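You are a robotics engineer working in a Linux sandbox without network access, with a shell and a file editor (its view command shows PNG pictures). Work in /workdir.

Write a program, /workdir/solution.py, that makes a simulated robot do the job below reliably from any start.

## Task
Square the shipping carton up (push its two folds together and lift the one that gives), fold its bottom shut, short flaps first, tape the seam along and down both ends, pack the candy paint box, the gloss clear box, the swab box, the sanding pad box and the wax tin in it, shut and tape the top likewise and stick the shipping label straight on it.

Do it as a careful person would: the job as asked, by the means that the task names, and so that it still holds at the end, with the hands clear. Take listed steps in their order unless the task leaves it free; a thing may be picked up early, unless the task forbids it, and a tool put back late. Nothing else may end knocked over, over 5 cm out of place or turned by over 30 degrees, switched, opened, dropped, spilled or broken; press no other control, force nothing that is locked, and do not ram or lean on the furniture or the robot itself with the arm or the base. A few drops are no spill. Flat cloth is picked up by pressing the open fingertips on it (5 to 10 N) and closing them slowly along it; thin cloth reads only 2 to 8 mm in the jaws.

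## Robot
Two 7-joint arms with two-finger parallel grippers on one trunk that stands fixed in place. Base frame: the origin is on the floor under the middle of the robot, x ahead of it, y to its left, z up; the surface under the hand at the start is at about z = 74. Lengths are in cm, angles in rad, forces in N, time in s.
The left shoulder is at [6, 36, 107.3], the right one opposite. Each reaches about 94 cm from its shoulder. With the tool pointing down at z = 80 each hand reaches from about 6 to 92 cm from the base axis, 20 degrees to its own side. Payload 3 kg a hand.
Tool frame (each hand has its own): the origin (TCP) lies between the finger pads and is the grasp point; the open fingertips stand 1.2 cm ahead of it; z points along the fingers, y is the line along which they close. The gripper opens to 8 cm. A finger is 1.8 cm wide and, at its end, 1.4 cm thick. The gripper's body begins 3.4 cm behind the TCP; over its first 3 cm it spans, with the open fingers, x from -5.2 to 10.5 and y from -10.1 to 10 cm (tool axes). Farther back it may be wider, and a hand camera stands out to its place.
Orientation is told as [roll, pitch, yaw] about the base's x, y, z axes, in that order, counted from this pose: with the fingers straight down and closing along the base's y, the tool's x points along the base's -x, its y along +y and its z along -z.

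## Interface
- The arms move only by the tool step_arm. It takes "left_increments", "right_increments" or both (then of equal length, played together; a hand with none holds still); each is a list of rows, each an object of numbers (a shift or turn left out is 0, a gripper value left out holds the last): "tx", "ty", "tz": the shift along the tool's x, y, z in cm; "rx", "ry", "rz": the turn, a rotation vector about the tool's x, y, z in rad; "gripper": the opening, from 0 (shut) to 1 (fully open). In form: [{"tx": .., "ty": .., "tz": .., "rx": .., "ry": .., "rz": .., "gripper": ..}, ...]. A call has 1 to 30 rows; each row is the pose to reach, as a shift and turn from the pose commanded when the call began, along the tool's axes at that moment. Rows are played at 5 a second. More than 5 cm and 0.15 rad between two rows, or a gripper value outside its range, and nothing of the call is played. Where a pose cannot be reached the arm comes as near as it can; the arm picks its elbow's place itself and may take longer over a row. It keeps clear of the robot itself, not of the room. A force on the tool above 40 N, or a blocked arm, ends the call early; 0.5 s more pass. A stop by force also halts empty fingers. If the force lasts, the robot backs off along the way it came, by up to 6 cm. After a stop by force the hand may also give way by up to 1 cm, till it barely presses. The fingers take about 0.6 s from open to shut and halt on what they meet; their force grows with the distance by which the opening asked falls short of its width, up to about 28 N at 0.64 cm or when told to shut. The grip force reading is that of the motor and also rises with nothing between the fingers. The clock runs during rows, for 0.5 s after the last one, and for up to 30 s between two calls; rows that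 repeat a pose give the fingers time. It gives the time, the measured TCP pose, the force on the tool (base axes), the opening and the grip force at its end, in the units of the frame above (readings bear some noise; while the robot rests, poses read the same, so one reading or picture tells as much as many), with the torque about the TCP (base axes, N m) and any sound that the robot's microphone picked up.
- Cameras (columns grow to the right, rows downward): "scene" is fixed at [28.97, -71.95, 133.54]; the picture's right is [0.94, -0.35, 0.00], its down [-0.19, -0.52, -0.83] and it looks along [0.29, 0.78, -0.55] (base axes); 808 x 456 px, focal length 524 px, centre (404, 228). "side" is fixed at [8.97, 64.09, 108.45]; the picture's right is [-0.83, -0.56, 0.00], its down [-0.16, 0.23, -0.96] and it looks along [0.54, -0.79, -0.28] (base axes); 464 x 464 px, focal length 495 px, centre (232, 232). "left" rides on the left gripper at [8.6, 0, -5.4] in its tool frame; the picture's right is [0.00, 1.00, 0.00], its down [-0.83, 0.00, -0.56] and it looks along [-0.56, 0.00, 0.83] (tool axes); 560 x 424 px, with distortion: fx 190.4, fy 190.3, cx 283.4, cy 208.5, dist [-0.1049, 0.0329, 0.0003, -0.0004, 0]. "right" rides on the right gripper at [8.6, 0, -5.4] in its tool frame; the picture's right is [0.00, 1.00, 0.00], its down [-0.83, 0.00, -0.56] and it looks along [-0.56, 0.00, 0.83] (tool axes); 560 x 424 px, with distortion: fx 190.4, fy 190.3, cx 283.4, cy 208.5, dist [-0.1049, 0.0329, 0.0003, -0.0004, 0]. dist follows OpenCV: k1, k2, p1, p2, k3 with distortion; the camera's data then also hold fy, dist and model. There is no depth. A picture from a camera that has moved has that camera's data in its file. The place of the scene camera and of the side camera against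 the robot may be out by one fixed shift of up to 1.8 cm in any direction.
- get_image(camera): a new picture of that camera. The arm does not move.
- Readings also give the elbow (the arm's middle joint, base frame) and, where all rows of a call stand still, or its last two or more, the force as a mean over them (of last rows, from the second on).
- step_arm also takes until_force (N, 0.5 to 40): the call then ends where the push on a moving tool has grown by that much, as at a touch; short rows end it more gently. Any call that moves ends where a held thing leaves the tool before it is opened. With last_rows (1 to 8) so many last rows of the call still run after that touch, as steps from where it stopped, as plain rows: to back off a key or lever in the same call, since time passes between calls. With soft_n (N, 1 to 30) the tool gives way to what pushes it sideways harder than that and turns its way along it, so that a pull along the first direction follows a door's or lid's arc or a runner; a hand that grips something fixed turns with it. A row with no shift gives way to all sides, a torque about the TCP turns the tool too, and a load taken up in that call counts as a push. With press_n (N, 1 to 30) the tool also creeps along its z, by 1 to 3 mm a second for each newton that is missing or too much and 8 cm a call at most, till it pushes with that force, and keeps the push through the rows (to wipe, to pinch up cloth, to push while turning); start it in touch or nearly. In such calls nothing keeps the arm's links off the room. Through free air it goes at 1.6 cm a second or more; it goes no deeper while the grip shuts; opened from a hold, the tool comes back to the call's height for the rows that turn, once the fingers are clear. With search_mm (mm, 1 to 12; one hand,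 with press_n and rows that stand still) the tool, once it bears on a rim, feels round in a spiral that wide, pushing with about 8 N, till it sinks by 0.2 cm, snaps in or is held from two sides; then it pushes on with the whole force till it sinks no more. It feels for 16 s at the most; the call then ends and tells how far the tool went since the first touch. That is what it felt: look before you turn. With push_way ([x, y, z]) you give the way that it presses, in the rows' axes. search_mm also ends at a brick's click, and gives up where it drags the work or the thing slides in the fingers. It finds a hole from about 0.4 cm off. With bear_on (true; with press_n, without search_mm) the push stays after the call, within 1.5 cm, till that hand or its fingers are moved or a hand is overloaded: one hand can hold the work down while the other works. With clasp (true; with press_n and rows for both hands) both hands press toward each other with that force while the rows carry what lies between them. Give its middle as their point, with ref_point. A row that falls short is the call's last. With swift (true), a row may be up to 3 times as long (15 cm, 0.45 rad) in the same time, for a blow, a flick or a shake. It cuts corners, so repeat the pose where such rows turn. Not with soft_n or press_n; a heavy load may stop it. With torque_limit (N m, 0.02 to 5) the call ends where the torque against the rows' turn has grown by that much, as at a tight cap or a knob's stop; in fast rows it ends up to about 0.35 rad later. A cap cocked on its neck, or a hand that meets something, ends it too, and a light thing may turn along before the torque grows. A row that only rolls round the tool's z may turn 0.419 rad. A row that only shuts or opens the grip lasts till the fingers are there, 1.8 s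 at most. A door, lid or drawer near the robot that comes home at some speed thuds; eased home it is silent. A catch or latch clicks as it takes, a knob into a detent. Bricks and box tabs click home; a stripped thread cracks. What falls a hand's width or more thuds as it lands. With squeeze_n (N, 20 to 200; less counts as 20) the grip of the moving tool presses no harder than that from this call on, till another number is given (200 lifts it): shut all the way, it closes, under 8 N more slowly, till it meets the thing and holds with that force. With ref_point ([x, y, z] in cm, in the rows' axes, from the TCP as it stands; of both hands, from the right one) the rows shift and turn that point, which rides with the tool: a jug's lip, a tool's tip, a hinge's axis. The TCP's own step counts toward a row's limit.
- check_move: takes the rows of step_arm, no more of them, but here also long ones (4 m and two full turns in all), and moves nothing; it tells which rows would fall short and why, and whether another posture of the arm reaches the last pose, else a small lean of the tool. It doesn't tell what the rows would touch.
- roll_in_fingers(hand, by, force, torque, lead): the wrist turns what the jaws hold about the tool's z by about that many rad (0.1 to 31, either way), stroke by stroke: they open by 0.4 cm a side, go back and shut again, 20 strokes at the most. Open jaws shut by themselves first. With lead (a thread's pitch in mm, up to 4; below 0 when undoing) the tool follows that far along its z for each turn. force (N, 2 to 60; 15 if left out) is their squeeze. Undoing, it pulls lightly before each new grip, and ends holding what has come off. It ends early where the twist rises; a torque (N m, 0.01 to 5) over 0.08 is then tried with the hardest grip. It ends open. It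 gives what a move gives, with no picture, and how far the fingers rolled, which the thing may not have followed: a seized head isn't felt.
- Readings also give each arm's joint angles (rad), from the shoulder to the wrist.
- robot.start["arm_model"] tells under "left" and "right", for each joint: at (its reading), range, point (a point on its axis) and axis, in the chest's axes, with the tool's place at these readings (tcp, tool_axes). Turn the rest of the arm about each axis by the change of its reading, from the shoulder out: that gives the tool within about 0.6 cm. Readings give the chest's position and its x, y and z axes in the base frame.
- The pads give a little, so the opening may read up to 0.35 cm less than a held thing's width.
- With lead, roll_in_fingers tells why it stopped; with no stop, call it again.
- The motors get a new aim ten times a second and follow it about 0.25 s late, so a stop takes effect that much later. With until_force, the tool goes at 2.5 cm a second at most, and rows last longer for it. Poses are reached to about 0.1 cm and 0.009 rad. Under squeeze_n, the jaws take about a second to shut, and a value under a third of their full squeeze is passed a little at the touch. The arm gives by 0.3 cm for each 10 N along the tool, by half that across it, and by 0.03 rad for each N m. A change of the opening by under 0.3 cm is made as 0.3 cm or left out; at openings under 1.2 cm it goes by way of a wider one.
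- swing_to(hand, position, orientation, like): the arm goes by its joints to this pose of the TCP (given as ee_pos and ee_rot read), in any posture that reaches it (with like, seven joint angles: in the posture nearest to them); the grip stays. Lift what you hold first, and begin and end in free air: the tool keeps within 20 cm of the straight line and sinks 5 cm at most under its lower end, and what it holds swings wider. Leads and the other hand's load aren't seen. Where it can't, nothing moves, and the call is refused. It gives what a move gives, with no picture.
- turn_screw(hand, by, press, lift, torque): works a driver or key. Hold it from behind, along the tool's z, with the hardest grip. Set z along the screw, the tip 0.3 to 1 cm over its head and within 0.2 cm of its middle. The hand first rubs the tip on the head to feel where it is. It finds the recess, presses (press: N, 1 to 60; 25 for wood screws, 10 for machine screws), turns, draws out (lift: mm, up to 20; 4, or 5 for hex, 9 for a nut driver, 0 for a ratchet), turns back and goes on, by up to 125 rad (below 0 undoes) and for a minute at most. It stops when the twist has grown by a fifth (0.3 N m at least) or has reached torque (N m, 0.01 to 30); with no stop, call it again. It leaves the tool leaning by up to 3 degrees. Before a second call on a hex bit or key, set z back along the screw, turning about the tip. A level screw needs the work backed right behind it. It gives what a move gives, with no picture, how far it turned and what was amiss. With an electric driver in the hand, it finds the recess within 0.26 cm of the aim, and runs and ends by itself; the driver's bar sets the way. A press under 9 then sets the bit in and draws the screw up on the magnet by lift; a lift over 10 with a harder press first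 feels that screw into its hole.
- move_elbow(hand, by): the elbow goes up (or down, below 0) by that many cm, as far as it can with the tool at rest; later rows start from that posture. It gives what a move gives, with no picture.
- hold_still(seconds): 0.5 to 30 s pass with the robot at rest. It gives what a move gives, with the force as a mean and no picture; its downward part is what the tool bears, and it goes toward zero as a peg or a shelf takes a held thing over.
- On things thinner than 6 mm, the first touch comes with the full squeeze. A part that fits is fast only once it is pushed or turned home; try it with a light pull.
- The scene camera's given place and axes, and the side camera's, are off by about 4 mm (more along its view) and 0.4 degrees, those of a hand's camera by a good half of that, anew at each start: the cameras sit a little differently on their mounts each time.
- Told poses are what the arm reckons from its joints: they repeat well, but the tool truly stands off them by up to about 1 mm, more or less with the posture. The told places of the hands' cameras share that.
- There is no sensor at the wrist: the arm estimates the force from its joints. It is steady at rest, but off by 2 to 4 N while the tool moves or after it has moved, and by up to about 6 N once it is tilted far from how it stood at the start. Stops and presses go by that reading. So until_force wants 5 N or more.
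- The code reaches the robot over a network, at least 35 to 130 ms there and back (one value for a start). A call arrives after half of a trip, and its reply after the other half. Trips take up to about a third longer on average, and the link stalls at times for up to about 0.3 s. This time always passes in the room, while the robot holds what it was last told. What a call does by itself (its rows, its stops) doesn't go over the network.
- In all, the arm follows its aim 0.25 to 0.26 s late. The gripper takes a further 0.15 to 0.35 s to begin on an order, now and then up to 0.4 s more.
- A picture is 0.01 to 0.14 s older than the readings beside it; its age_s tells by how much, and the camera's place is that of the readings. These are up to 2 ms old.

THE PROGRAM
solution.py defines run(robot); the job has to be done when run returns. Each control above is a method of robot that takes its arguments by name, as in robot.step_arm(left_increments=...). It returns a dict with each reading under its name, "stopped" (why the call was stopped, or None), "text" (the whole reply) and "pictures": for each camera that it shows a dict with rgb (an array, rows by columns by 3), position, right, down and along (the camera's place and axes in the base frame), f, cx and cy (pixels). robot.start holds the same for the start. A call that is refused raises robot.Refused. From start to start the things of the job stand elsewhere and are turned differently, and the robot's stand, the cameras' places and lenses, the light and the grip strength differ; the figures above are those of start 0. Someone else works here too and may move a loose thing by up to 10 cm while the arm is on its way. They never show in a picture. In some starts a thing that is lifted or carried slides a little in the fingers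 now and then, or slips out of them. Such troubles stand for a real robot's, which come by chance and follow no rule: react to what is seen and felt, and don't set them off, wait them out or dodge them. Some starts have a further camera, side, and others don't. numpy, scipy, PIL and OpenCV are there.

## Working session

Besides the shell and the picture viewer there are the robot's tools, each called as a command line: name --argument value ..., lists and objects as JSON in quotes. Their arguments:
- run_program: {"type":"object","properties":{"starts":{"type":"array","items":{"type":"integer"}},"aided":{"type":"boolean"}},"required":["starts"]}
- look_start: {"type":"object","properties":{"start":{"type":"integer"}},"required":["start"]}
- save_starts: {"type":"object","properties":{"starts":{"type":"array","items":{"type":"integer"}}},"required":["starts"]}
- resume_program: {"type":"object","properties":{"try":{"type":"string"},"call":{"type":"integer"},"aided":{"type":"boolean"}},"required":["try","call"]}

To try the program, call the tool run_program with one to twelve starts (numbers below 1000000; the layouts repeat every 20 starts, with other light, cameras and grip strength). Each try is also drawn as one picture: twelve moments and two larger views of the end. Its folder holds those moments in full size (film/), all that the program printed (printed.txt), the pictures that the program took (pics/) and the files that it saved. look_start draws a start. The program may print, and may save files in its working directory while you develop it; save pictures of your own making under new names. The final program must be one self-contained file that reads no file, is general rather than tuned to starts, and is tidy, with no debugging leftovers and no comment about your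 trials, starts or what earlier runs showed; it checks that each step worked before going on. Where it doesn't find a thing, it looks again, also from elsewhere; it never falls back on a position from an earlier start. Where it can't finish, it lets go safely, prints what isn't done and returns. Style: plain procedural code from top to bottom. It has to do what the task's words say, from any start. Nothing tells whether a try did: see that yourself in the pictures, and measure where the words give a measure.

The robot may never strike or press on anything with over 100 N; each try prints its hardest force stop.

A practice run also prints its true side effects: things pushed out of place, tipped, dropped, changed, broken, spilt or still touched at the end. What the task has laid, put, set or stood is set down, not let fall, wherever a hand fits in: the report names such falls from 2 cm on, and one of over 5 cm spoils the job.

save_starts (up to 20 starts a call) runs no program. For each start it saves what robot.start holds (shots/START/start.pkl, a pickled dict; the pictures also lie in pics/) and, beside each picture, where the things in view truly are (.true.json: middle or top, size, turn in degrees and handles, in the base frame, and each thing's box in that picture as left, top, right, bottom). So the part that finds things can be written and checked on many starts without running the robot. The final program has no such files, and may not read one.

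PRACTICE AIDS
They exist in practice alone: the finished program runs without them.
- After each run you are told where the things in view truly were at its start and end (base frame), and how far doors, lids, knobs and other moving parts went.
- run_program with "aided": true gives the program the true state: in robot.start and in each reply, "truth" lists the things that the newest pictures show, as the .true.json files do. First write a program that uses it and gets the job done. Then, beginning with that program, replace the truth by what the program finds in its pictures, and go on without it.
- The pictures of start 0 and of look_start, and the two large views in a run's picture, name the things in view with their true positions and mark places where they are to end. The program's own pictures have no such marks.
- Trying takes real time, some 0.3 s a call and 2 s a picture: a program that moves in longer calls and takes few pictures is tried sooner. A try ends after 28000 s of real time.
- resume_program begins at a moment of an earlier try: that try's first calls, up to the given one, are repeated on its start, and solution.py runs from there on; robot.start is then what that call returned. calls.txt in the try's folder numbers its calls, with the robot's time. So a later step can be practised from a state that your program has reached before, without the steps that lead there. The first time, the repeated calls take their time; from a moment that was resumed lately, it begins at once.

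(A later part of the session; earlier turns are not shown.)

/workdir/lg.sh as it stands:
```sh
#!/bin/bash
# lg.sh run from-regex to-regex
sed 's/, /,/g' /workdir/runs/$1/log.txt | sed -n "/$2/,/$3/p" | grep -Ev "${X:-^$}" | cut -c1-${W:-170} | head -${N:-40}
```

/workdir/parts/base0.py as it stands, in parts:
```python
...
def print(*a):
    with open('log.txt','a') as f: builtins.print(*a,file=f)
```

run_program --starts '[0,1,2,4,5,6]' --aided true

```text
start 0: the program ran to its end; ended at 1101 s after 566 calls; force stops 0; side effects: gloss clear box was let fall 3 cm into its place; picture: runs/070_start0/film.png
truly, at the start (base frame, cm): shipping carton middle [53.0, -6.8, 74.2], turned -113.0 degrees; candy paint box middle [42.0, 25.0, 76.7], turned 0.0 degrees; shipping carton inside top [48.9, -5.0, 82.8], turned -113.0 degrees; gloss clear box middle [58.0, 24.9, 76.7], turned 0.0 degrees; swab box middle [40.4, 15.0, 75.9], turned 0.0 degrees; sanding pad box middle [51.7, 15.0, 76.3], turned 0.0 degrees; wax tin middle [62.1, 14.9, 76.1], turned -90.0 degrees; shipping label middle [68.5, -29.9, 81.5], turned -95.0 degrees; goods board middle [51.0, 19.5, 74.4], turned -90.0 degrees; shipping carton back top flap middle [54.9, -26.1, 75.2], turned to 0.0 degrees (shut 90.0, open 0.0); shipping carton back wall middle [46.3, -22.4, 75.2], turned to 178.0 degrees (shut 90.0, open 0.0); shipping carton front top flap middle [61.7, -10.5, 74.2], turned to 0.0 degrees (shut 90.0, open 0.0); label feeder middle [71.1, -30.1, 77.7], turned -95.0 degrees; shipping carton right top flap middle [53.2, -29.1, 74.5], turned to -0.0 degrees (shut 90.0, open 0.0); shipping carton left top flap middle [62.7, -7.1, 74.9], turned to 0.0 degrees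 (shut 90.0, open 0.0); shipping carton right wall middle [44.9, -25.6, 74.5], turned to 2.0 degrees (shut 90.0, open 0.0)
truly, at the end (base frame, cm): shipping carton middle [59.1, -8.4, 79.2], turned -79.0 degrees; candy paint box middle [52.9, -7.2, 76.5], turned 11.0 degrees; shipping carton inside top [50.6, -10.0, 74.8], turned -79.0 degrees; gloss clear box middle [49.2, -12.4, 76.4], turned 11.0 degrees; swab box middle [54.4, -9.2, 79.5], turned 11.0 degrees; sanding pad box middle [46.9, -11.2, 79.9], turned 10.0 degrees; wax tin middle [53.4, -9.4, 81.9], turned 2.0 degrees; shipping label middle [47.0, -13.2, 84.5], turned 10.0 degrees; shipping carton right top flap middle [52.0, -17.8, 83.9], turned to 89.9 degrees (shut 90.0, open 0.0); shipping carton left top flap middle [49.2, -2.3, 83.9], turned to 89.9 degrees (shut 90.0, open 0.0); shipping carton back top flap middle [46.4, -11.0, 84.3], turned to 90.1 degrees (shut 90.0, open 0.0); shipping carton front top flap middle [54.9, -9.2, 84.3], turned to 90.2 degrees (shut 90.0, open 0.0); shipping carton left wall middle [48.4, 1.9, 79.2], turned to 89.3 degrees (shut 90.0, open 0.0); shipping carton right wall middle [52.9, -22.1, 79.2], turned to 89.3 degrees (shut 90.0, open 0.0); shipping carton back wall middle [42.1, -11.8, 79.2], turned to 90.7 degrees (shut 90.0, open 0.0); shipping carton right bottom flap middle [52.0, -17.8, 74.5], turned to 89.7 degrees (shut 90.0, open 0.0)
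truly, parts that move: shipping carton back top flap turns from 90 (shut) to 0 (open) degrees: 0 at the start, -0.3 to 90.3 on the way, 90.1 at the end; shipping carton back wall turns from 90 (shut) to 0 (open) degrees: 178 at the start, 45.2 to 178 on the way, 90.7 at the end; shipping carton front top flap turns from 90 (shut) to 0 (open) degrees: 0 at the start, -0.3 to 90.3 on the way, 90.2 at the end; shipping carton right top flap turns from 90 (shut) to 0 (open) degrees: -0 at the start, -0.8 to 146.3 on the way, 89.9 at the end; shipping carton left top flap turns from 90 (shut) to 0 (open) degrees: 0 at the start, 0 to 141.9 on the way, 89.9 at the end; shipping carton right wall turns from 90 (shut) to 0 (open) degrees: 2 at the start, 2 to 134.8 on the way, 89.3 at the end; shipping carton left wall turns from 90 (shut) to 0 (open) degrees: 2 at the start, 2 to 134.8 on the way, 89.3 at the end; shipping carton left bottom flap turns from 90 (shut) to 0 (open) degrees: 0 at the start, 0 to 143.7 on the way, 89.7 at the end
The carton is packed, taped and labelled.

start 1: the program ran to its end; ended at 1254 s after 662 calls; force stops 7, the hardest at 40 N; side effects: none; picture: runs/070_start1/film.png
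truly, at the start (base frame, cm): shipping carton middle [43.8, -8.6, 74.2], turned -90.0 degrees; candy paint box middle [42.9, 25.0, 76.7], turned -1.0 degrees; shipping carton inside top [39.4, -8.6, 82.8], turned -90.0 degrees; gloss clear box middle [58.9, 24.6, 76.7], turned -1.0 degrees; swab box middle [41.1, 15.0, 75.9], turned -1.0 degrees; sanding pad box middle [52.4, 14.7, 76.3], turned -1.0 degrees; wax tin middle [62.8, 14.5, 76.1], turned -91.0 degrees; shipping label middle [71.4, -27.0, 81.5], turned -104.0 degrees; goods board middle [51.7, 19.2, 74.4], turned -91.0 degrees; shipping carton back top flap middle [53.2, -25.6, 75.2], turned to 0.0 degrees (shut 90.0, open 0.0); shipping carton back wall middle [43.8, -25.6, 75.2], turned to 178.0 degrees (shut 90.0, open 0.0); label feeder middle [74.0, -27.7, 77.7], turned -104.0 degrees; shipping carton front top flap middle [53.2, -8.6, 74.2], turned to 0.0 degrees (shut 90.0, open 0.0); shipping carton left top flap middle [52.8, -5.1, 74.9], turned to 0.0 degrees (shut 90.0, open 0.0); red tape gun middle [50.5, -44.4, 76.9], turned -1.0 degrees; shipping carton left wall middle [43.8, -5.1, 74.9], turned to 2.0 degrees (shut 90.0, open 0.0)
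truly, at the end (base frame, cm): shipping carton middle [60.2, -8.9, 79.2], turned -80.0 degrees; candy paint box middle [54.4, -7.4, 76.5], turned 10.0 degrees; shipping carton inside top [51.7, -10.4, 74.8], turned -80.0 degrees; gloss clear box middle [50.6, -12.5, 76.5], turned 9.0 degrees; swab box middle [55.4, -9.4, 79.5], turned 8.0 degrees; sanding pad box middle [47.7, -11.4, 79.9], turned 8.0 degrees; wax tin middle [54.2, -9.6, 81.9], turned 0.0 degrees; shipping label middle [71.4, -27.0, 81.5], turned -104.0 degrees; red tape gun middle [50.6, -45.1, 76.9], turned -2.0 degrees; shipping carton right top flap middle [53.2, -17.9, 83.9], turned to 90.0 degrees (shut 90.0, open 0.0); shipping carton right wall middle [53.8, -22.2, 79.2], turned to 91.7 degrees (shut 90.0, open 0.0); goods board middle [51.7, 19.2, 74.4], turned -91.0 degrees; shipping carton back top flap middle [47.3, -10.7, 84.3], turned to 90.3 degrees (shut 90.0, open 0.0); shipping carton front top flap middle [56.0, -9.6, 84.3], turned to 90.2 degrees (shut 90.0, open 0.0); label feeder middle [74.0, -27.7, 77.7], turned -104.0 degrees; shipping carton back wall middle [43.1, -11.5, 79.2], turned to 88.3 degrees (shut 90.0, open 0.0)
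truly, parts that move: shipping carton back top flap turns from 90 (shut) to 0 (open) degrees: 0 at the start, -11.4 to 90.3 on the way, 90.3 at the end; shipping carton back wall turns from 90 (shut) to 0 (open) degrees: 178 at the start, 45.1 to 178 on the way, 88.3 at the end; shipping carton front top flap turns from 90 (shut) to 0 (open) degrees: 0 at the start, -1.3 to 90.3 on the way, 90.2 at the end; shipping carton left top flap turns from 90 (shut) to 0 (open) degrees: 0 at the start, -0.3 to 144.8 on the way, 90 at the end; shipping carton left wall turns from 90 (shut) to 0 (open) degrees: 2 at the start, 2 to 134.9 on the way, 91.7 at the end; shipping carton left bottom flap turns from 90 (shut) to 0 (open) degrees: 0 at the start, 0 to 143.9 on the way, 89.7 at the end; shipping carton front bottom flap turns from 90 (shut) to 0 (open) degrees: 0 at the start, 0 to 90.3 on the way, 90 at the end; shipping carton back bottom flap turns from 90 (shut) to 0 (open) degrees: 0 at the start, 0 to 90.3 on the way, 90 at the end
Trouble while trying to tape the top: a move ended early: stopped in row 8 (left hand): the force on the tool passed its limit at 40 N (the readings are from after the stop); the commanded pose is now the measured one
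Trouble while trying to stick the label on: a move ended early: stopped in row 2 (right hand): the force on the tool passed its limit at 40 N (the readings are from after the stop); the commanded pose is now the measured one
Trouble while trying to stick the label on: a move ended early: stopped in row 2 (right hand): the force on the tool passed its limit at 40 N (the readings are from after the stop); the commanded pose is now the measured one
Trouble while trying to stick the label on: a move ended early: stopped in row 2 (right hand): the force on the tool passed its limit at 40 N (the readings are from after the stop); the commanded pose is now the measured one
Trouble while trying to stick the label on: a move ended early: stopped in row 2 (right hand): the force on the tool passed its limit at 40 N (the readings are from after the stop); the commanded pose is now the measured one
Trouble while trying to stick the label on: a move ended early: stopped in row 2 (right hand): the force on the tool passed its limit at 40 N (the readings are from after the stop); the commanded pose is now the measured one
Trouble while trying to stick the label on: a move ended early: stopped in row 2 (right hand): the force on the tool passed its limit at 40 N (the readings are from after the stop); the commanded pose is now the measured one
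Not done: stick the label on.

start 2: the program ran to its end; ended at 1082 s after 563 calls; force stops 0; side effects: none; picture: runs/070_start2/film.png
truly, at the start (base frame, cm): shipping carton middle [45.4, -9.1, 74.2], turned -97.0 degrees; candy paint box middle [43.2, 26.9, 76.7], turned -11.0 degrees; shipping carton inside top [41.0, -8.6, 82.8], turned -97.0 degrees; gloss clear box middle [58.9, 23.8, 76.7], turned -11.0 degrees; swab box middle [39.8, 17.4, 75.9], turned -11.0 degrees; sanding pad box middle [50.9, 15.2, 76.3], turned -11.0 degrees; wax tin middle [61.1, 13.1, 76.1], turned -101.0 degrees; shipping label middle [69.0, -29.8, 81.5], turned -84.0 degrees; goods board middle [51.0, 19.7, 74.4], turned -101.0 degrees; shipping carton back top flap middle [52.7, -27.1, 75.2], turned to 0.0 degrees (shut 90.0, open 0.0); shipping carton back wall middle [43.4, -26.0, 75.2], turned to 178.0 degrees (shut 90.0, open 0.0); shipping carton right wall middle [42.9, -29.5, 74.5], turned to 2.0 degrees (shut 90.0, open 0.0); shipping carton front top flap middle [54.7, -10.2, 74.2], turned to 0.0 degrees (shut 90.0, open 0.0); shipping carton left top flap middle [54.8, -6.7, 74.9], turned to 0.0 degrees (shut 90.0, open 0.0); shipping carton left wall middle [45.9, -5.6, 74.9], turned to 2.0 degrees (shut 90.0, open 0.0); shipping carton back bottom flap middle [34.1, -24.8, 75.2], turned to 0.0 degrees (shut 90.0, open 0.0)
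truly, at the end (base frame, cm): shipping carton middle [59.8, -9.9, 79.2], turned -82.0 degrees; candy paint box middle [54.1, -8.3, 76.5], turned 7.0 degrees; shipping carton inside top [51.2, -11.0, 74.8], turned -82.0 degrees; gloss clear box middle [50.2, -13.2, 76.5], turned 8.0 degrees; swab box middle [55.1, -10.2, 79.5], turned 7.0 degrees; sanding pad box middle [47.2, -11.9, 79.9], turned 6.0 degrees; wax tin middle [54.2, -10.4, 81.9], turned -12.0 degrees; shipping label middle [47.2, -14.3, 84.5], turned 8.0 degrees; shipping carton right top flap middle [52.3, -18.7, 83.9], turned to 89.9 degrees (shut 90.0, open 0.0); shipping carton left top flap middle [50.1, -3.2, 83.9], turned to 89.9 degrees (shut 90.0, open 0.0); shipping carton back top flap middle [46.8, -11.4, 84.3], turned to 90.1 degrees (shut 90.0, open 0.0); shipping carton front top flap middle [55.5, -10.5, 84.3], turned to 90.2 degrees (shut 90.0, open 0.0); shipping carton right wall middle [52.8, -23.0, 79.2], turned to 90.6 degrees (shut 90.0, open 0.0); shipping carton left wall middle [49.5, 1.1, 79.2], turned to 90.6 degrees (shut 90.0, open 0.0); shipping carton back wall middle [42.6, -12.0, 79.2], turned to 89.4 degrees (shut 90.0, open 0.0); shipping carton left bottom flap middle [50.1, -3.2, 74.5], turned to 89.7 degrees (shut 90.0, open 0.0)
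truly, parts that move: shipping carton back top flap turns from 90 (shut) to 0 (open) degrees: 0 at the start, -1.2 to 90.3 on the way, 90.1 at the end; shipping carton back wall turns from 90 (shut) to 0 (open) degrees: 178 at the start, 45 to 178 on the way, 89.4 at the end; shipping carton right wall turns from 90 (shut) to 0 (open) degrees: 2 at the start, 2 to 135 on the way, 90.6 at the end; shipping carton front top flap turns from 90 (shut) to 0 (open) degrees: 0 at the start, -1.5 to 90.3 on the way, 90.2 at the end; shipping carton left top flap turns from 90 (shut) to 0 (open) degrees: 0 at the start, 0 to 145.6 on the way, 89.9 at the end; shipping carton left wall turns from 90 (shut) to 0 (open) degrees: 2 at the start, 2 to 135 on the way, 90.6 at the end; shipping carton back bottom flap turns from 90 (shut) to 0 (open) degrees: 0 at the start, 0 to 90.3 on the way, 90 at the end; shipping carton left bottom flap turns from 90 (shut) to 0 (open) degrees: 0 at the start, 0 to 145 on the way, 89.7 at the end
The carton is packed, taped and labelled.

start 4: the program ran to its end; ended at 1218 s after 643 calls; force stops 1, the hardest at 40 N; side effects: none; picture: runs/070_start4/film.png
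truly, at the start (base frame, cm): shipping carton middle [45.7, -8.4, 74.2], turned -78.0 degrees; candy paint box middle [41.4, 27.1, 76.7], turned -14.0 degrees; shipping carton inside top [41.3, -9.3, 82.8], turned -78.0 degrees; gloss clear box middle [56.9, 23.3, 76.7], turned -14.0 degrees; swab box middle [37.6, 17.8, 75.9], turned -14.0 degrees; sanding pad box middle [48.5, 15.1, 76.3], turned -14.0 degrees; wax tin middle [58.6, 12.6, 76.1], turned -104.0 degrees; shipping label middle [69.7, -26.8, 81.5], turned -96.0 degrees; shipping carton back wall middle [49.1, -25.0, 75.2], turned to 178.0 degrees (shut 90.0, open 0.0); shipping carton back top flap middle [58.3, -23.1, 75.2], turned to 0.0 degrees (shut 90.0, open 0.0); shipping carton right wall middle [49.8, -28.5, 74.5], turned to 2.0 degrees (shut 90.0, open 0.0); shipping carton back bottom flap middle [39.9, -26.9, 75.2], turned to 0.0 degrees (shut 90.0, open 0.0); shipping carton right bottom flap middle [41.0, -30.3, 74.5], turned to -0.0 degrees (shut 90.0, open 0.0); red tape gun middle [48.9, -44.9, 76.9], turned 6.0 degrees; label feeder middle [72.3, -27.1, 77.7], turned -96.0 degrees; goods board middle [48.8, 19.6, 74.4], turned -104.0 degrees
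truly, at the end (base frame, cm): candy paint box middle [56.7, -7.6, 76.4], turned 8.0 degrees; shipping carton inside top [53.9, -10.0, 74.8], turned -83.0 degrees; gloss clear box middle [52.3, -12.7, 76.5], turned 8.0 degrees; swab box middle [57.8, -9.2, 79.5], turned 7.0 degrees; sanding pad box middle [49.9, -10.9, 79.9], turned 7.0 degrees; wax tin middle [56.8, -9.4, 81.9], turned -17.0 degrees; shipping label middle [47.4, -12.0, 84.5], turned 8.0 degrees; shipping carton right top flap middle [54.8, -17.9, 83.9], turned to 89.9 degrees (shut 90.0, open 0.0); shipping carton left top flap middle [53.0, -2.3, 83.9], turned to 89.9 degrees (shut 90.0, open 0.0); shipping carton back top flap middle [49.6, -10.8, 84.3], turned to 90.0 degrees (shut 90.0, open 0.0); shipping carton front top flap middle [58.2, -9.4, 84.3], turned to 90.2 degrees (shut 90.0, open 0.0); shipping carton right wall middle [55.4, -22.2, 79.2], turned to 89.1 degrees (shut 90.0, open 0.0); shipping carton left wall middle [52.3, 2.0, 79.2], turned to 89.1 degrees (shut 90.0, open 0.0); shipping carton back wall middle [45.3, -11.3, 79.2], turned to 90.9 degrees (shut 90.0, open 0.0); shipping carton right bottom flap middle [54.8, -17.9, 74.5], turned to 89.7 degrees (shut 90.0, open 0.0); shipping carton left bottom flap middle [53.0, -2.3, 74.5], turned to 89.7 degrees (shut 90.0, open 0.0)
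truly, parts that move: shipping carton back wall turns from 90 (shut) to 0 (open) degrees: 178 at the start, 45 to 178 on the way, 90.9 at the end; shipping carton back top flap turns from 90 (shut) to 0 (open) degrees: 0 at the start, -0.4 to 90.3 on the way, 90 at the end; shipping carton right wall turns from 90 (shut) to 0 (open) degrees: 2 at the start, 2 to 135 on the way, 89.1 at the end; shipping carton back bottom flap turns from 90 (shut) to 0 (open) degrees: 0 at the start, 0 to 90.3 on the way, 90 at the end; shipping carton right bottom flap turns from 90 (shut) to 0 (open) degrees: -0 at the start, -0 to 145.3 on the way, 89.7 at the end; shipping carton front top flap turns from 90 (shut) to 0 (open) degrees: 0 at the start, 0 to 90.3 on the way, 90.2 at the end; shipping carton left bottom flap turns from 90 (shut) to 0 (open) degrees: 0 at the start, 0 to 144.8 on the way, 89.7 at the end; shipping carton left wall turns from 90 (shut) to 0 (open) degrees: 2 at the start, 2 to 135 on the way, 89.1 at the end
Trouble while trying to pack the gloss clear box: a move ended early: stopped in row 5 (left hand): the held thing left the tool; the commanded pose is now the measured one
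Trouble while trying to stick the label on: a move ended early: stopped in row 2 (right hand): the force on the tool passed its limit at 40 N (the readings are from after the stop); the commanded pose is now the measured one
The carton is packed, taped and labelled.

start 5: the program ran to its end; ended at 1202 s after 625 calls; force stops 0; side effects: none; picture: runs/070_start5/film.png
truly, at the start (base frame, cm): shipping carton middle [47.5, -3.6, 74.2], turned -87.0 degrees; candy paint box middle [42.6, 25.0, 76.7], turned 0.0 degrees; shipping carton inside top [43.0, -3.9, 82.8], turned -87.0 degrees; gloss clear box middle [58.6, 25.1, 76.7], turned 0.0 degrees; swab box middle [41.2, 15.0, 75.9], turned 0.0 degrees; sanding pad box middle [52.5, 15.1, 76.3], turned 0.0 degrees; wax tin middle [62.9, 15.2, 76.1], turned -90.0 degrees; shipping label middle [69.6, -28.5, 81.5], turned -98.0 degrees; shipping carton back wall middle [48.4, -20.6, 75.2], turned to 178.0 degrees (shut 90.0, open 0.0); shipping carton right wall middle [48.6, -24.1, 74.5], turned to 2.0 degrees (shut 90.0, open 0.0); shipping carton back top flap middle [57.8, -20.1, 75.2], turned to 0.0 degrees (shut 90.0, open 0.0); shipping carton right top flap middle [57.6, -23.6, 74.5], turned to -0.0 degrees (shut 90.0, open 0.0); goods board middle [51.7, 19.6, 74.4], turned -90.0 degrees; shipping carton back bottom flap middle [39.0, -21.1, 75.2], turned to 0.0 degrees (shut 90.0, open 0.0); shipping carton right bottom flap middle [39.6, -24.6, 74.5], turned to -0.0 degrees (shut 90.0, open 0.0); label feeder middle [72.2, -28.9, 77.7], turned -98.0 degrees
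truly, at the end (base frame, cm): shipping carton middle [62.3, -9.5, 79.2], turned -80.0 degrees; candy paint box middle [56.5, -8.3, 76.5], turned 9.0 degrees; shipping carton inside top [53.7, -11.0, 74.8], turned -80.0 degrees; gloss clear box middle [52.4, -13.4, 76.5], turned 9.0 degrees; swab box middle [57.5, -10.1, 79.5], turned 9.0 degrees; sanding pad box middle [49.7, -12.2, 79.9], turned 7.0 degrees; wax tin middle [56.6, -10.5, 81.9], turned 2.0 degrees; shipping label middle [47.6, -13.6, 84.5], turned 8.0 degrees; shipping carton right top flap middle [55.1, -18.6, 83.9], turned to 89.9 degrees (shut 90.0, open 0.0); shipping carton back top flap middle [49.4, -11.5, 84.3], turned to 90.0 degrees (shut 90.0, open 0.0); shipping carton left top flap middle [52.3, -3.2, 83.9], turned to 89.9 degrees (shut 90.0, open 0.0); shipping carton front top flap middle [58.0, -10.3, 84.3], turned to 90.2 degrees (shut 90.0, open 0.0); shipping carton left wall middle [51.6, 1.1, 79.2], turned to 90.7 degrees (shut 90.0, open 0.0); shipping carton right wall middle [55.8, -22.9, 79.2], turned to 90.7 degrees (shut 90.0, open 0.0); shipping carton back wall middle [45.1, -12.3, 79.3], turned to 89.3 degrees (shut 90.0, open 0.0); shipping carton right bottom flap middle [55.1, -18.6, 74.5], turned to 89.7 degrees (shut 90.0, open 0.0)
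truly, parts that move: shipping carton back wall turns from 90 (shut) to 0 (open) degrees: 178 at the start, 45 to 178 on the way, 89.3 at the end; shipping carton right wall turns from 90 (shut) to 0 (open) degrees: 2 at the start, 2 to 135 on the way, 90.7 at the end; shipping carton back top flap turns from 90 (shut) to 0 (open) degrees: 0 at the start, -1.9 to 90.3 on the way, 90 at the end; shipping carton right top flap turns from 90 (shut) to 0 (open) degrees: -0 at the start, -0.3 to 143.1 on the way, 89.9 at the end; shipping carton back bottom flap turns from 90 (shut) to 0 (open) degrees: 0 at the start, 0 to 90.3 on the way, 90 at the end; shipping carton right bottom flap turns from 90 (shut) to 0 (open) degrees: -0 at the start, -0 to 143.3 on the way, 89.7 at the end; shipping carton front top flap turns from 90 (shut) to 0 (open) degrees: 0 at the start, 0 to 90.3 on the way, 90.2 at the end; shipping carton left bottom flap turns from 90 (shut) to 0 (open) degrees: 0 at the start, 0 to 145.5 on the way, 89.7 at the end
Trouble while trying to tape the bottom: the tape gun slid in the fingers
The carton is packed, taped and labelled.

start 6: the program ran to its end; ended at 690 s after 330 calls; force stops 0; side effects: none; picture: runs/070_start6/film.png
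truly, at the start (base frame, cm): shipping carton middle [46.6, -7.7, 74.2], turned -93.0 degrees; candy paint box middle [41.4, 23.6, 76.7], turned 3.0 degrees; shipping carton inside top [42.2, -7.5, 82.8], turned -93.0 degrees; gloss clear box middle [57.4, 24.4, 76.7], turned 3.0 degrees; swab box middle [40.4, 13.6, 75.9], turned 3.0 degrees; sanding pad box middle [51.7, 14.1, 76.3], turned 3.0 degrees; wax tin middle [62.1, 14.6, 76.1], turned -87.0 degrees; shipping label middle [68.8, -28.1, 81.5], turned -102.0 degrees; goods board middle [50.7, 18.5, 74.4], turned -87.0 degrees; label feeder middle [71.3, -28.6, 77.7], turned -102.0 degrees; shipping carton back top flap middle [55.2, -25.1, 75.2], turned to 0.0 degrees (shut 90.0, open 0.0); shipping carton right top flap middle [54.7, -28.6, 74.5], turned to -0.0 degrees (shut 90.0, open 0.0); shipping carton front top flap middle [56.0, -8.1, 74.2], turned to 0.0 degrees (shut 90.0, open 0.0); shipping carton left top flap middle [55.8, -4.6, 74.9], turned to 0.0 degrees (shut 90.0, open 0.0); carton leaflet middle [84.7, 4.0, 87.3], turned -78.0 degrees; shipping carton back wall middle [45.9, -24.7, 75.2], turned to 178.0 degrees (shut 90.0, open 0.0)
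truly, at the end (base frame, cm): shipping carton middle [42.1, -10.4, 87.6], turned -80.0 degrees; candy paint box middle [41.4, 23.6, 76.7], turned 3.0 degrees; shipping carton inside top [50.7, -9.0, 92.1], turned -80.0 degrees; gloss clear box middle [57.4, 24.4, 76.7], turned 3.0 degrees; swab box middle [40.4, 13.6, 75.9], turned 3.0 degrees; sanding pad box middle [51.7, 14.1, 76.3], turned 3.0 degrees; wax tin middle [62.1, 14.6, 76.1], turned -87.0 degrees; shipping label middle [68.8, -28.1, 81.5], turned -102.0 degrees; shipping carton right wall middle [52.7, -21.1, 87.6], turned to 89.6 degrees (shut 90.0, open 0.0); shipping carton right bottom flap middle [52.0, -16.8, 92.3], turned to 90.7 degrees (shut 90.0, open 0.0); red tape gun middle [67.1, -37.3, 81.2], turned -95.0 degrees; shipping carton front bottom flap middle [45.5, -9.9, 95.3], turned to 53.3 degrees (shut 90.0, open 0.0); shipping carton right top flap middle [52.7, -21.1, 78.7], turned to -0.0 degrees (shut 90.0, open 0.0); goods board middle [50.7, 18.5, 74.4], turned -87.0 degrees; shipping carton left wall middle [48.7, 3.0, 87.6], turned to 89.6 degrees (shut 90.0, open 0.0); shipping carton back bottom flap middle [55.8, -8.2, 95.3], turned to 53.4 degrees (shut 90.0, open 0.0)
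truly, parts that move: shipping carton back top flap turns from 90 (shut) to 0 (open) degrees: 0 at the start, 0 to 1.5 on the way, 0.9 at the end; shipping carton right top flap turns from 90 (shut) to 0 (open) degrees: -0 at the start, -0 to -0 on the way, -0 at the end; shipping carton front top flap turns from 90 (shut) to 0 (open) degrees: 0 at the start, -0.4 to 1 on the way, 0.9 at the end; shipping carton left top flap turns from 90 (shut) to 0 (open) degrees: 0 at the start, 0 to 0 on the way, 0 at the end; shipping carton back wall turns from 90 (shut) to 0 (open) degrees: 178 at the start, 45 to 178 on the way, 90.4 at the end; shipping carton right wall turns from 90 (shut) to 0 (open) degrees: 2 at the start, 2 to 135 on the way, 89.6 at the end; shipping carton left bottom flap turns from 90 (shut) to 0 (open) degrees: 0 at the start, 0 to 140.1 on the way, 87.8 at the end; shipping carton front bottom flap turns from 90 (shut) to 0 (open) degrees: 0 at the start, 0 to 90.3 on the way, 53.3 at the end
Trouble while trying to tape the bottom: the tape gun was lost from sight
Trouble while trying to tape the bottom: the tape gun was lost from sight
Trouble while trying to tape the bottom: the tape gun was lost from sight
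Trouble while trying to tape the bottom: the tape gun was lost from sight
Trouble while trying to tape the bottom: the tape gun was lost from sight
Trouble while trying to tape the bottom: the tape gun was lost from sight
Not done: tape the bottom; turn the carton over; pack the candy paint box; pack the gloss clear box; pack the swab box; pack the sanding pad box; pack the wax tin; fold the top shut; tape the top; stick the label on.
```

```bash
cd /workdir; ./sum.py 6
```

```text
== 070_start0
[pack gloss clear box 570.1] !! stopped in row 9 (left hand): the force on the tool changed by as much as was asked; the commanded pose now lies on the row's line,as far along as the tool got []
[pack sanding pad box 659.9] !! stopped in row 8 (left hand): the force on the tool changed by as much as was asked; the commanded pose now lies on the row's line,as far along as the tool got []
[stick label on 998.0] label end [-4.0,-2.4,0.0] yaw -0.5 tilt 0 z [84.5,84.5]
  ## end 1096.5
  > The carton is packed, taped and labelled.
== 070_start1
[stand it on its top flaps 133.2] v10 the carton 0 [51.0,-10.9,10.7] q .48 .29 .24 err [-0.0,-1.0,0.1] [83.2] bB=0 fB=0 lB=0 rB=-0 rT=-0
  v12 the carton standing [51.0,-10.9,10.6] q .24 .48 err [-0.0,-1.0,-0.0] [83.2] bB=0 fB=0 lB=0 rB=-0 rT=-0
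[fold bottom shut 191.4] v14 the carton none [51.0,-10.9,10.7] q .48 .42 .29 err [-0.0,-1.0,0.1] [83.2] bB=0 fB=0 lB=0 rB=-0 rT=-0
[tape bottom 274.9] hub [-0.03,-0.09] 0.99 2.18 [-0.6,0.1,-0.0]
  !! stopped in row 5 (right hand): the held thing left the tool; the commanded pose is now the measured one []
  hub [-0.06,0.03] 1.0 2.21 [-0.5,0.0,0.0]
  hub [0.03,0.03] 0.99 2.18 [-0.5,0.0,0.0]
  !! stopped in row 18 (right hand): the force on the tool changed by as much as was asked; the commanded pose now lies on the row's line,as far along as the tool got []
  tape shows [0.14,0.17,0.2,0.2,0.2,0.2,0.21,0.39,0.15] [0.22,0.26,0.31,0.42,0.48,0.56,0.7,0.72,0.16]
[pack gloss clear box 611.1] !! stopped in row 1 (left hand): the arm was blocked (forearm on something outside); the commanded pose is now the measured one []
[tape top 859.8] !! stopped in row 8 (left hand): the force on the tool passed its limit at 40 N (the readings are from after the stop); the commanded pose is now the measured one []
  EXC follow < move < hold_flaps < tape_seam  passed its limit at 40 N (the readings are from after the stop); the commanded pose is now the measured one')
[tape top 886.5] hub [0.06,-0.06] 1.0 2.18 [-0.5,0.0,-0.1]
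  hub [-0.16,0.19] 0.8 2.18 [-0.6,0.1,-0.0]
  hub [-0.06,0.31] 0.94 2.18 [-0.5,-0.0,-0.1]
  !! stopped in row 18 (right hand): the force on the tool changed by as much as was asked; the commanded pose now lies on the row's line,as far along as the tool got []
[stick label on 1061.1] !! stopped in row 2 (right hand): the force on the tool passed its limit at 40 N (the readings are from after the stop); the commanded pose is now the measured one []
  EXC follow < move < close_in < take_label  passed its limit at 40 N (the readings are from after the stop); the commanded pose is now the measured one')
[stick label on 1093.3] !! stopped in row 2 (right hand): the force on the tool passed its limit at 40 N (the readings are from after the stop); the commanded pose is now the measured one []
  EXC follow < move < close_in < take_label  passed its limit at 40 N (the readings are from after the stop); the commanded pose is now the measured one')
[stick label on 1126.6] !! stopped in row 2 (right hand): the force on the tool passed its limit at 40 N (the readings are from after the stop); the commanded pose is now the measured one []
  EXC follow < move < close_in < take_label  passed its limit at 40 N (the readings are from after the stop); the commanded pose is now the measured one')
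[stick label on 1159.9] !! stopped in row 2 (right hand): the force on the tool passed its limit at 40 N (the readings are from after the stop); the commanded pose is now the measured one []
  EXC follow < move < close_in < take_label  passed its limit at 40 N (the readings are from after the stop); the commanded pose is now the measured one')
[stick label on 1190.6] !! stopped in row 2 (right hand): the force on the tool passed its limit at 40 N (the readings are from after the stop); the commanded pose is now the measured one []
  EXC follow < move < close_in < take_label  passed its limit at 40 N (the readings are from after the stop); the commanded pose is now the measured one')
[stick label on 1220.9] !! stopped in row 2 (right hand): the force on the tool passed its limit at 40 N (the readings are from after the stop); the commanded pose is now the measured one []
  EXC follow < move < close_in < take_label  passed its limit at 40 N (the readings are from after the stop); the commanded pose is now the measured one')
  ## end 1254.0
  > Not done: stick the label on.
== 070_start2
[tape bottom 269.8] v22 the carton all [51.3,-10.7,9.1] q .31 .34 .42 err [-0.1,-0.7,-0.6] [88.9] bB=49 fB=48 lB=88 rB=88 rT=-0
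  !! stopped in row 18 (right hand): the force on the tool changed by as much as was asked; the commanded pose now lies on the row's line,as far along as the tool got []
  v32 the carton all [51.4,-11.1,9.5] q .33 .38 .44 err [-0.1,-0.7,-0.9] [88.8] bB=90 fB=90 lB=90 lT=0 rB=90
[turn carton over 453.2] v34 the carton standing [51.4,-11.1,9.9] q .40 .38 err [-0.1,-0.7,-0.5] [88.8] bB=90 fB=90 lB=90 lT=0 rB=90
[pack gloss clear box 562.4] !! stopped in row 11 (left hand): the arm was blocked (forearm on something outside); the commanded pose is now the measured one []
[tape top 810.2] !! stopped in row 18 (right hand): the force on the tool changed by as much as was asked; the commanded pose now lies on the row's line,as far along as the tool got []
[stick label on 985.5] label end [-4.3,-2.5,0.0] yaw -0.3 tilt 0 z [84.5,84.5]
  ## end 1077.0
  > The carton is packed, taped and labelled.
== 070_start4
[stand it on its top flaps 133.3] v10 the carton 0 [51.0,-10.7,10.4] q .50 .29 .24 err [0.0,-0.8,-0.0] [83.8] bB=0 fB=0 lB=0 lT=0 rB=0
  v12 the carton standing [51.0,-10.7,10.4] q .24 .50 err [0.0,-0.8,-0.0] [83.8] bB=0 fB=0 lB=0 lT=0 rB=0
[fold bottom shut 189.4] v14 the carton none [51.0,-10.7,10.4] q .50 .43 .29 err [0.0,-0.8,-0.0] [83.8] bB=0 fB=0 lB=0 lT=0 rB=0
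[tape bottom 270.4] !! stopped in row 8 (right hand): the held thing left the tool; the commanded pose is now the measured one []
[pack gloss clear box 606.2] !! stopped in row 5 (left hand): the held thing left the tool; the commanded pose is now the measured one []
  EXC follow < move < pack < attempt arly: stopped in row 5 (left hand): the held thing left the tool; the commanded pose is now the measured one')
[stick label on 1081.4] !! stopped in row 2 (right hand): the force on the tool passed its limit at 40 N (the readings are from after the stop); the commanded pose is now the measured one []
  EXC follow < move < close_in < take_label  passed its limit at 40 N (the readings are from after the stop); the commanded pose is now the measured one')
[stick label on 1114.0] label end [-6.6,-1.1,0.0] yaw 0.4 tilt 0 z [84.5,84.5]
  ## end 1213.5
  > The carton is packed, taped and labelled.
== 070_start5
[tape bottom 272.3] hub [0.25,-0.12] 0.9 2.18 [-0.6,0.0,-0.0]
  hub [0.25,-0.16] 0.91 2.18 [-0.6,0.1,-0.0]
  hub [-0.62,0.03] 0.44 2.18 [-1.0,0.5,0.1]
  hub [0.19,-0.06] 0.85 2.18 [-0.6,-0.0,0.0]
  EXC run_tape < tape_seam < attempt Trouble('the tape gun slid in the fingers')
[tape bottom 385.1] hub [0.22,-0.09] 0.92 2.18 [-0.6,0.0,0.0]
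  hub [0.22,-0.06] 0.92 2.18 [-0.5,0.0,0.1]
  hub [-0.06,-0.16] 0.76 2.18 [-0.7,0.2,0.1]
  roll [0.0,-12.8,-1.1] 10.6 [1.0,-9.0,-7.0]  [-0.7,0.1,0.1] q2:0.35
  roll [0.1,4.1,0.6] 8.3 [3.0,-3.0,5.0]  [-0.6,-0.0,0.0] q7:0.55
  roll [-0.0,7.7,0.6] 8.3 [2.0,-3.0,1.0]  [-0.6,0.1,0.1] q7:0.66
  roll [0.0,11.2,0.7] 8.3 [2.0,-1.0,0.0]  [-0.6,0.0,-0.0] q3:0.83
  roll [-0.3,12.5,-4.9] 8.4 [2.0,6.0,-7.0]  [-0.6,-0.0,0.0] q3:0.62
  roll [0.1,13.1,-4.8] 5.1 [3.0,4.0,-6.0] snap [-0.6,0.0,-0.0] q7:0.65
  hub [0.53,-0.12] 0.88 2.18 [-0.6,0.0,-0.1]
[pack gloss clear box 673.6] !! stopped in row 11 (left hand): the arm was blocked (forearm on something outside); the commanded pose is now the measured one []
[tape top 922.6] hub [0.31,-0.19] 0.96 2.18 [-0.6,0.1,-0.0]
  hub [0.22,-0.12] 0.89 2.18 [-0.6,0.0,-0.0]
  hub [0.19,-0.09] 0.9 2.18 [-0.7,0.0,-0.0]
  roll [0.1,-12.7,-1.2] 10.5 [2.0,-9.0,-8.0]  [-0.6,0.0,-0.0] q2:0.23
  roll [0.0,-2.6,0.6] 8.6 [3.0,-3.0,10.0]  [-0.6,0.0,-0.1] q4:0.28
  roll [0.1,0.8,0.6] 8.6 [1.0,-2.0,13.0]  [-0.6,0.0,0.0] q4:0.34
  roll [0.1,4.1,0.6] 8.6 [2.0,-1.0,6.0]  [-0.6,0.1,-0.1] q7:0.43
  roll [-0.0,7.5,0.6] 8.6 [3.0,-2.0,1.0]  [-0.7,0.0,-0.0] q7:0.52
  roll [-0.0,11.3,0.7] 8.6 [2.0,-2.0,-3.0]  [-0.6,-0.0,-0.0] q7:0.68
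  roll [-0.1,13.0,-4.8] 8.6 [3.0,7.0,-7.0]  [-0.7,0.1,-0.0] q2:0.69
  roll [-0.0,13.6,-4.7] 6.1 [1.0,5.0,-4.0] snap [-0.6,0.0,-0.0] q7:0.47
  hub [0.25,-0.12] 0.97 2.18 [-0.7,0.0,-0.1]
[stick label on 1097.7] label end [-6.3,-1.4,0.0] yaw -1.5 tilt 0 z [84.5,84.5]
  ## end 1197.6
  > The carton is packed, taped and labelled.
== 070_start6
[stand it on its top flaps 135.3] v10 the carton 0 [51.0,-10.5,8.5] q .34 .24 .22 err [0.0,-0.8,-2.0] [80.4] bB=0 fB=0 lB=0 rB=0 rT=-0
  v12 the carton standing [51.0,-10.5,8.5] q .22 .34 err [0.0,-0.8,-2.0] [80.4] bB=0 fB=0 lB=0 rB=0 rT=-0
[fold bottom shut 194.3] v14 the carton none [51.0,-10.5,8.3] q .34 .29 .23 err [0.0,-0.8,-2.1] [80.4] bB=0 fB=0 lB=0 rB=0 rT=-0
[tape bottom 277.0] hover [0.0,-1.41,-1.18] 0.58
  v28 the tape gun ('hub down',-120) [72.0,-30.1,13.7] q .22 .15 .29 .34 .22 .27 .19 .15 .18 err [2.6,-0.6,-71.3]
  v29 the tape gun near [67.8,-26.1,-94.2] q .43 err [-1.6,3.4,0.8]
  v30 the tape gun near [68.7,-16.8,-103.3] q .39 err [-0.7,12.7,-8.3]
  EXC close_in < grip_gun_from_above < carry_gun < tidy_gun Trouble('the tape gun was lost from sight')
  heard thud
[tape bottom 371.1] hover [0.03,-1.41,-0.47] 0.48
  v34 the tape gun ('hub down',-120) [72.0,-30.1,13.8] q .22 .15 .29 .34 .23 .26 .20 .15 .18
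  v35 the tape gun ('hub down',-120) [72.0,-29.9,13.8] q .22 .15 .28 .35 .26 .26 .20 .15 .19
  v36 the tape gun near [65.7,-20.9,-90.0] q .29 err [-3.7,8.6,5.0]
  EXC close_in < grip_gun_from_above < carry_gun < tidy_gun Trouble('the tape gun was lost from sight')
[tape bottom 423.4] hover [0.06,-1.37,-0.47] 0.48
  v40 the tape gun ('hub down',-120) [72.1,-30.1,13.6] q .22 .15 .29 .34 .26 .27 .20 .15 .18
  v41 the tape gun ('hub down',-120) [72.0,-30.1,13.9] q .22 .15 .29 .33 .23 .27 .19 .15 .18
  v42 the tape gun near [67.2,-26.2,-90.1] q .40 err [-2.2,3.3,4.9]
  v43 the tape gun near [67.2,-16.6,-92.1] q .28 err [-2.2,12.9,2.9]
  EXC close_in < grip_gun_from_above < carry_gun < tidy_gun Trouble('the tape gun was lost from sight')
[tape bottom 478.6] hover [-0.03,-1.37,-0.95] 0.48
  v47 the tape gun ('hub down',-120) [72.0,-30.1,13.8] q .22 .15 .29 .34 .23 .27 .19 .14 .19
  v48 the tape gun ('hub down',-120) [72.0,-30.2,14.1] q .23 .15 .29 .34 .23 .26 .19 .15 .18
  v49 the tape gun near [68.8,-26.2,-98.1] q .60 err [-0.6,3.3,-3.1]
  v50 the tape gun near [68.8,-16.8,-104.2] q .38 err [-0.6,12.7,-9.2]
  EXC close_in < grip_gun_from_above < carry_gun < tidy_gun Trouble('the tape gun was lost from sight')
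[tape bottom 531.5] v58 the tape gun ('hub down',-120) [71.8,-30.0,14.4] q .23 .15 .28 .35 .22 .28 .21 .14 .18
  v59 the tape gun ('hub down',-120) [71.9,-30.0,14.2] q .22 .15 .28 .35 .24 .28 .21 .15 .18
  v60 the tape gun near [67.8,-26.5,-93.8] q .41 err [-1.6,3.0,1.2]
  v61 the tape gun near [68.9,-17.1,-104.9] q .38 err [-0.5,12.4,-9.9]
  EXC close_in < grip_gun_from_above < carry_gun < tidy_gun Trouble('the tape gun was lost from sight')
[tape bottom 636.1] v65 the tape gun ('hub down',-120) [72.0,-30.0,14.1] q .22 .14 .28 .36 .24 .27 .20 .14 .18
  v66 the tape gun ('hub down',-120) [71.9,-30.1,14.3] q .22 .14 .29 .35 .21 .27 .20 .14 .18
  v67 the tape gun near [67.8,-26.6,-92.6] q .38 err [-1.6,2.9,2.4]
  EXC close_in < grip_gun_from_above < carry_gun < tidy_gun Trouble('the tape gun was lost from sight')
  ## end 690.2
  > Not done: tape the bottom; turn the carton over; pack the candy paint box; pack the gloss clear box;
```

```bash
cd /workdir; N=14 W=230 ./lg.sh 070_start1 '## stick the label on 1061' '## stick the label on 1093'; N=30 W=200 ./lg.sh 070_start6 '## tape the bottom 277' '## tape the bottom 371'; cat runs/070_start6/printed.txt | head -3; python3 - <<'E'
import glob,cv2,numpy as np
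fs=[sorted(glob.glob('/workdir/runs/070_start6/film/*'))[-1]]+sorted(glob.glob('/workdir/runs/070_start1/film/*'))[-2:]+[sorted(glob.glob('/workdir/runs/070_start5/film/*'))[-1]]
print(fs); I=[cv2.imread(f)[20:380] for f in fs]; cv2.imwrite('/workdir/tmp/o.png',np.vstack([np.hstack(I[:2]),np.hstack(I[2:])]))
E
```

```text
## stick the label on 1061.1 call  
 v96 the carton all [50.9,-10.4,9.3] q .25 .27 .43 err [-0.2,-0.1,-0.2] [91.7] bT=90 fT=90 lB=90 lT=90 rT=90
 v97 the label label [71.1,-27.1,-13.6] q .76 err [-0.3,-0.1,0.4]
!! stopped in row 2 (right hand): the force on the tool passed its limit at 40 N (the readings are from after the stop); the commanded pose is now the measured one []
EXC follow:raise Trouble('a move ended early: ' + (stop or 'o < move:return follow([{hand: pose}],**options) < close_in:move(hand,hover(place),grip=grip) < take_label:place = close_in('the label','right',lambda plac Trouble('a mov
    1080.1 left [42.25,0.16,112.96] [0.4,-0.16,0.36,2.09,0.06,1.21,-0.12] w6.02 right [58.91,-24.1,90.01] [-0.4,0.24,0.65,2.42,-2.22,0.6,0.92] w4.4 L[-0.2,0.4,1.4] R[3.5,-3.6,3.4] 
## stick the label on 1093.3 call  
## tape the bottom 277.0 call  
 v22 the carton all [51.2,-9.3,8.8] q .22 .24 .34 err [-0.2,0.4,-0.4] [89.5] bB=49 fB=48 lB=88 rB=91 rT=-0
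 hover [0.0,-1.41,-1.18] 0.58
held L[-1.3,2.8,18.7] R[0.4,0.4,0.2]
 v24 the tape gun ('hub up',0) [41.4,-48.7,8.0] q .41 .72 .41 .15 .14 .22 .20 .25 .24 
 v25 the tape gun near [41.0,-48.5,8.0] q .90 err [0.2,0.3,-0.0]
hub [0.25,-0.03] 0.85 2.21 [-0.2,-0.0,0.0]
hub [0.47,-0.16] 0.76 2.21 [-0.2,0.1,-0.1]
 v28 the tape gun ('hub down',-120) [72.0,-30.1,13.7] q .22 .15 .29 .34 .22 .27 .19 .15 .18 err [2.6,-0.6,-71.3]
 v29 the tape gun near [67.8,-26.1,-94.2] q .43 err [-1.6,3.4,0.8]
 v30 the tape gun near [68.7,-16.8,-103.3] q .39 err [-0.7,12.7,-8.3]
EXC close_in:raise Trouble(name + ' was lost from sight') < grip_gun_from_above:place = close_in('the tape gun','right',hover,* < carry_gun:place = grip_gun_from_above(place,attitude,way, < tidy_gun:c
    361.2 left [47.97,35.99,105.99] [0.02,-0.38,-0.02,2.5,-0.01,1.02,0.01] w5.59 right [67.65,-28.49,91.35] [0.05,0.41,0.07,1.94,-0.04,0.8,-1.35] w4.37 L[-0.2,-1.1,0.9] R[1.2,-0.1,1.1] thud
## tape the bottom 371.1 call  thud
Trouble while trying to tape the bottom: the tape gun was lost from sight
Trouble while trying to tape the bottom: the tape gun was lost from sight
Trouble while trying to tape the bottom: the tape gun was lost from sight
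['/workdir/runs/070_start6/film/11_690s.png', '/workdir/runs/070_start1/film/10_1130s.png', '/workdir/runs/070_start1/film/11_1254s.png', '/workdir/runs/070_start5/film/11_1202s.png']
```

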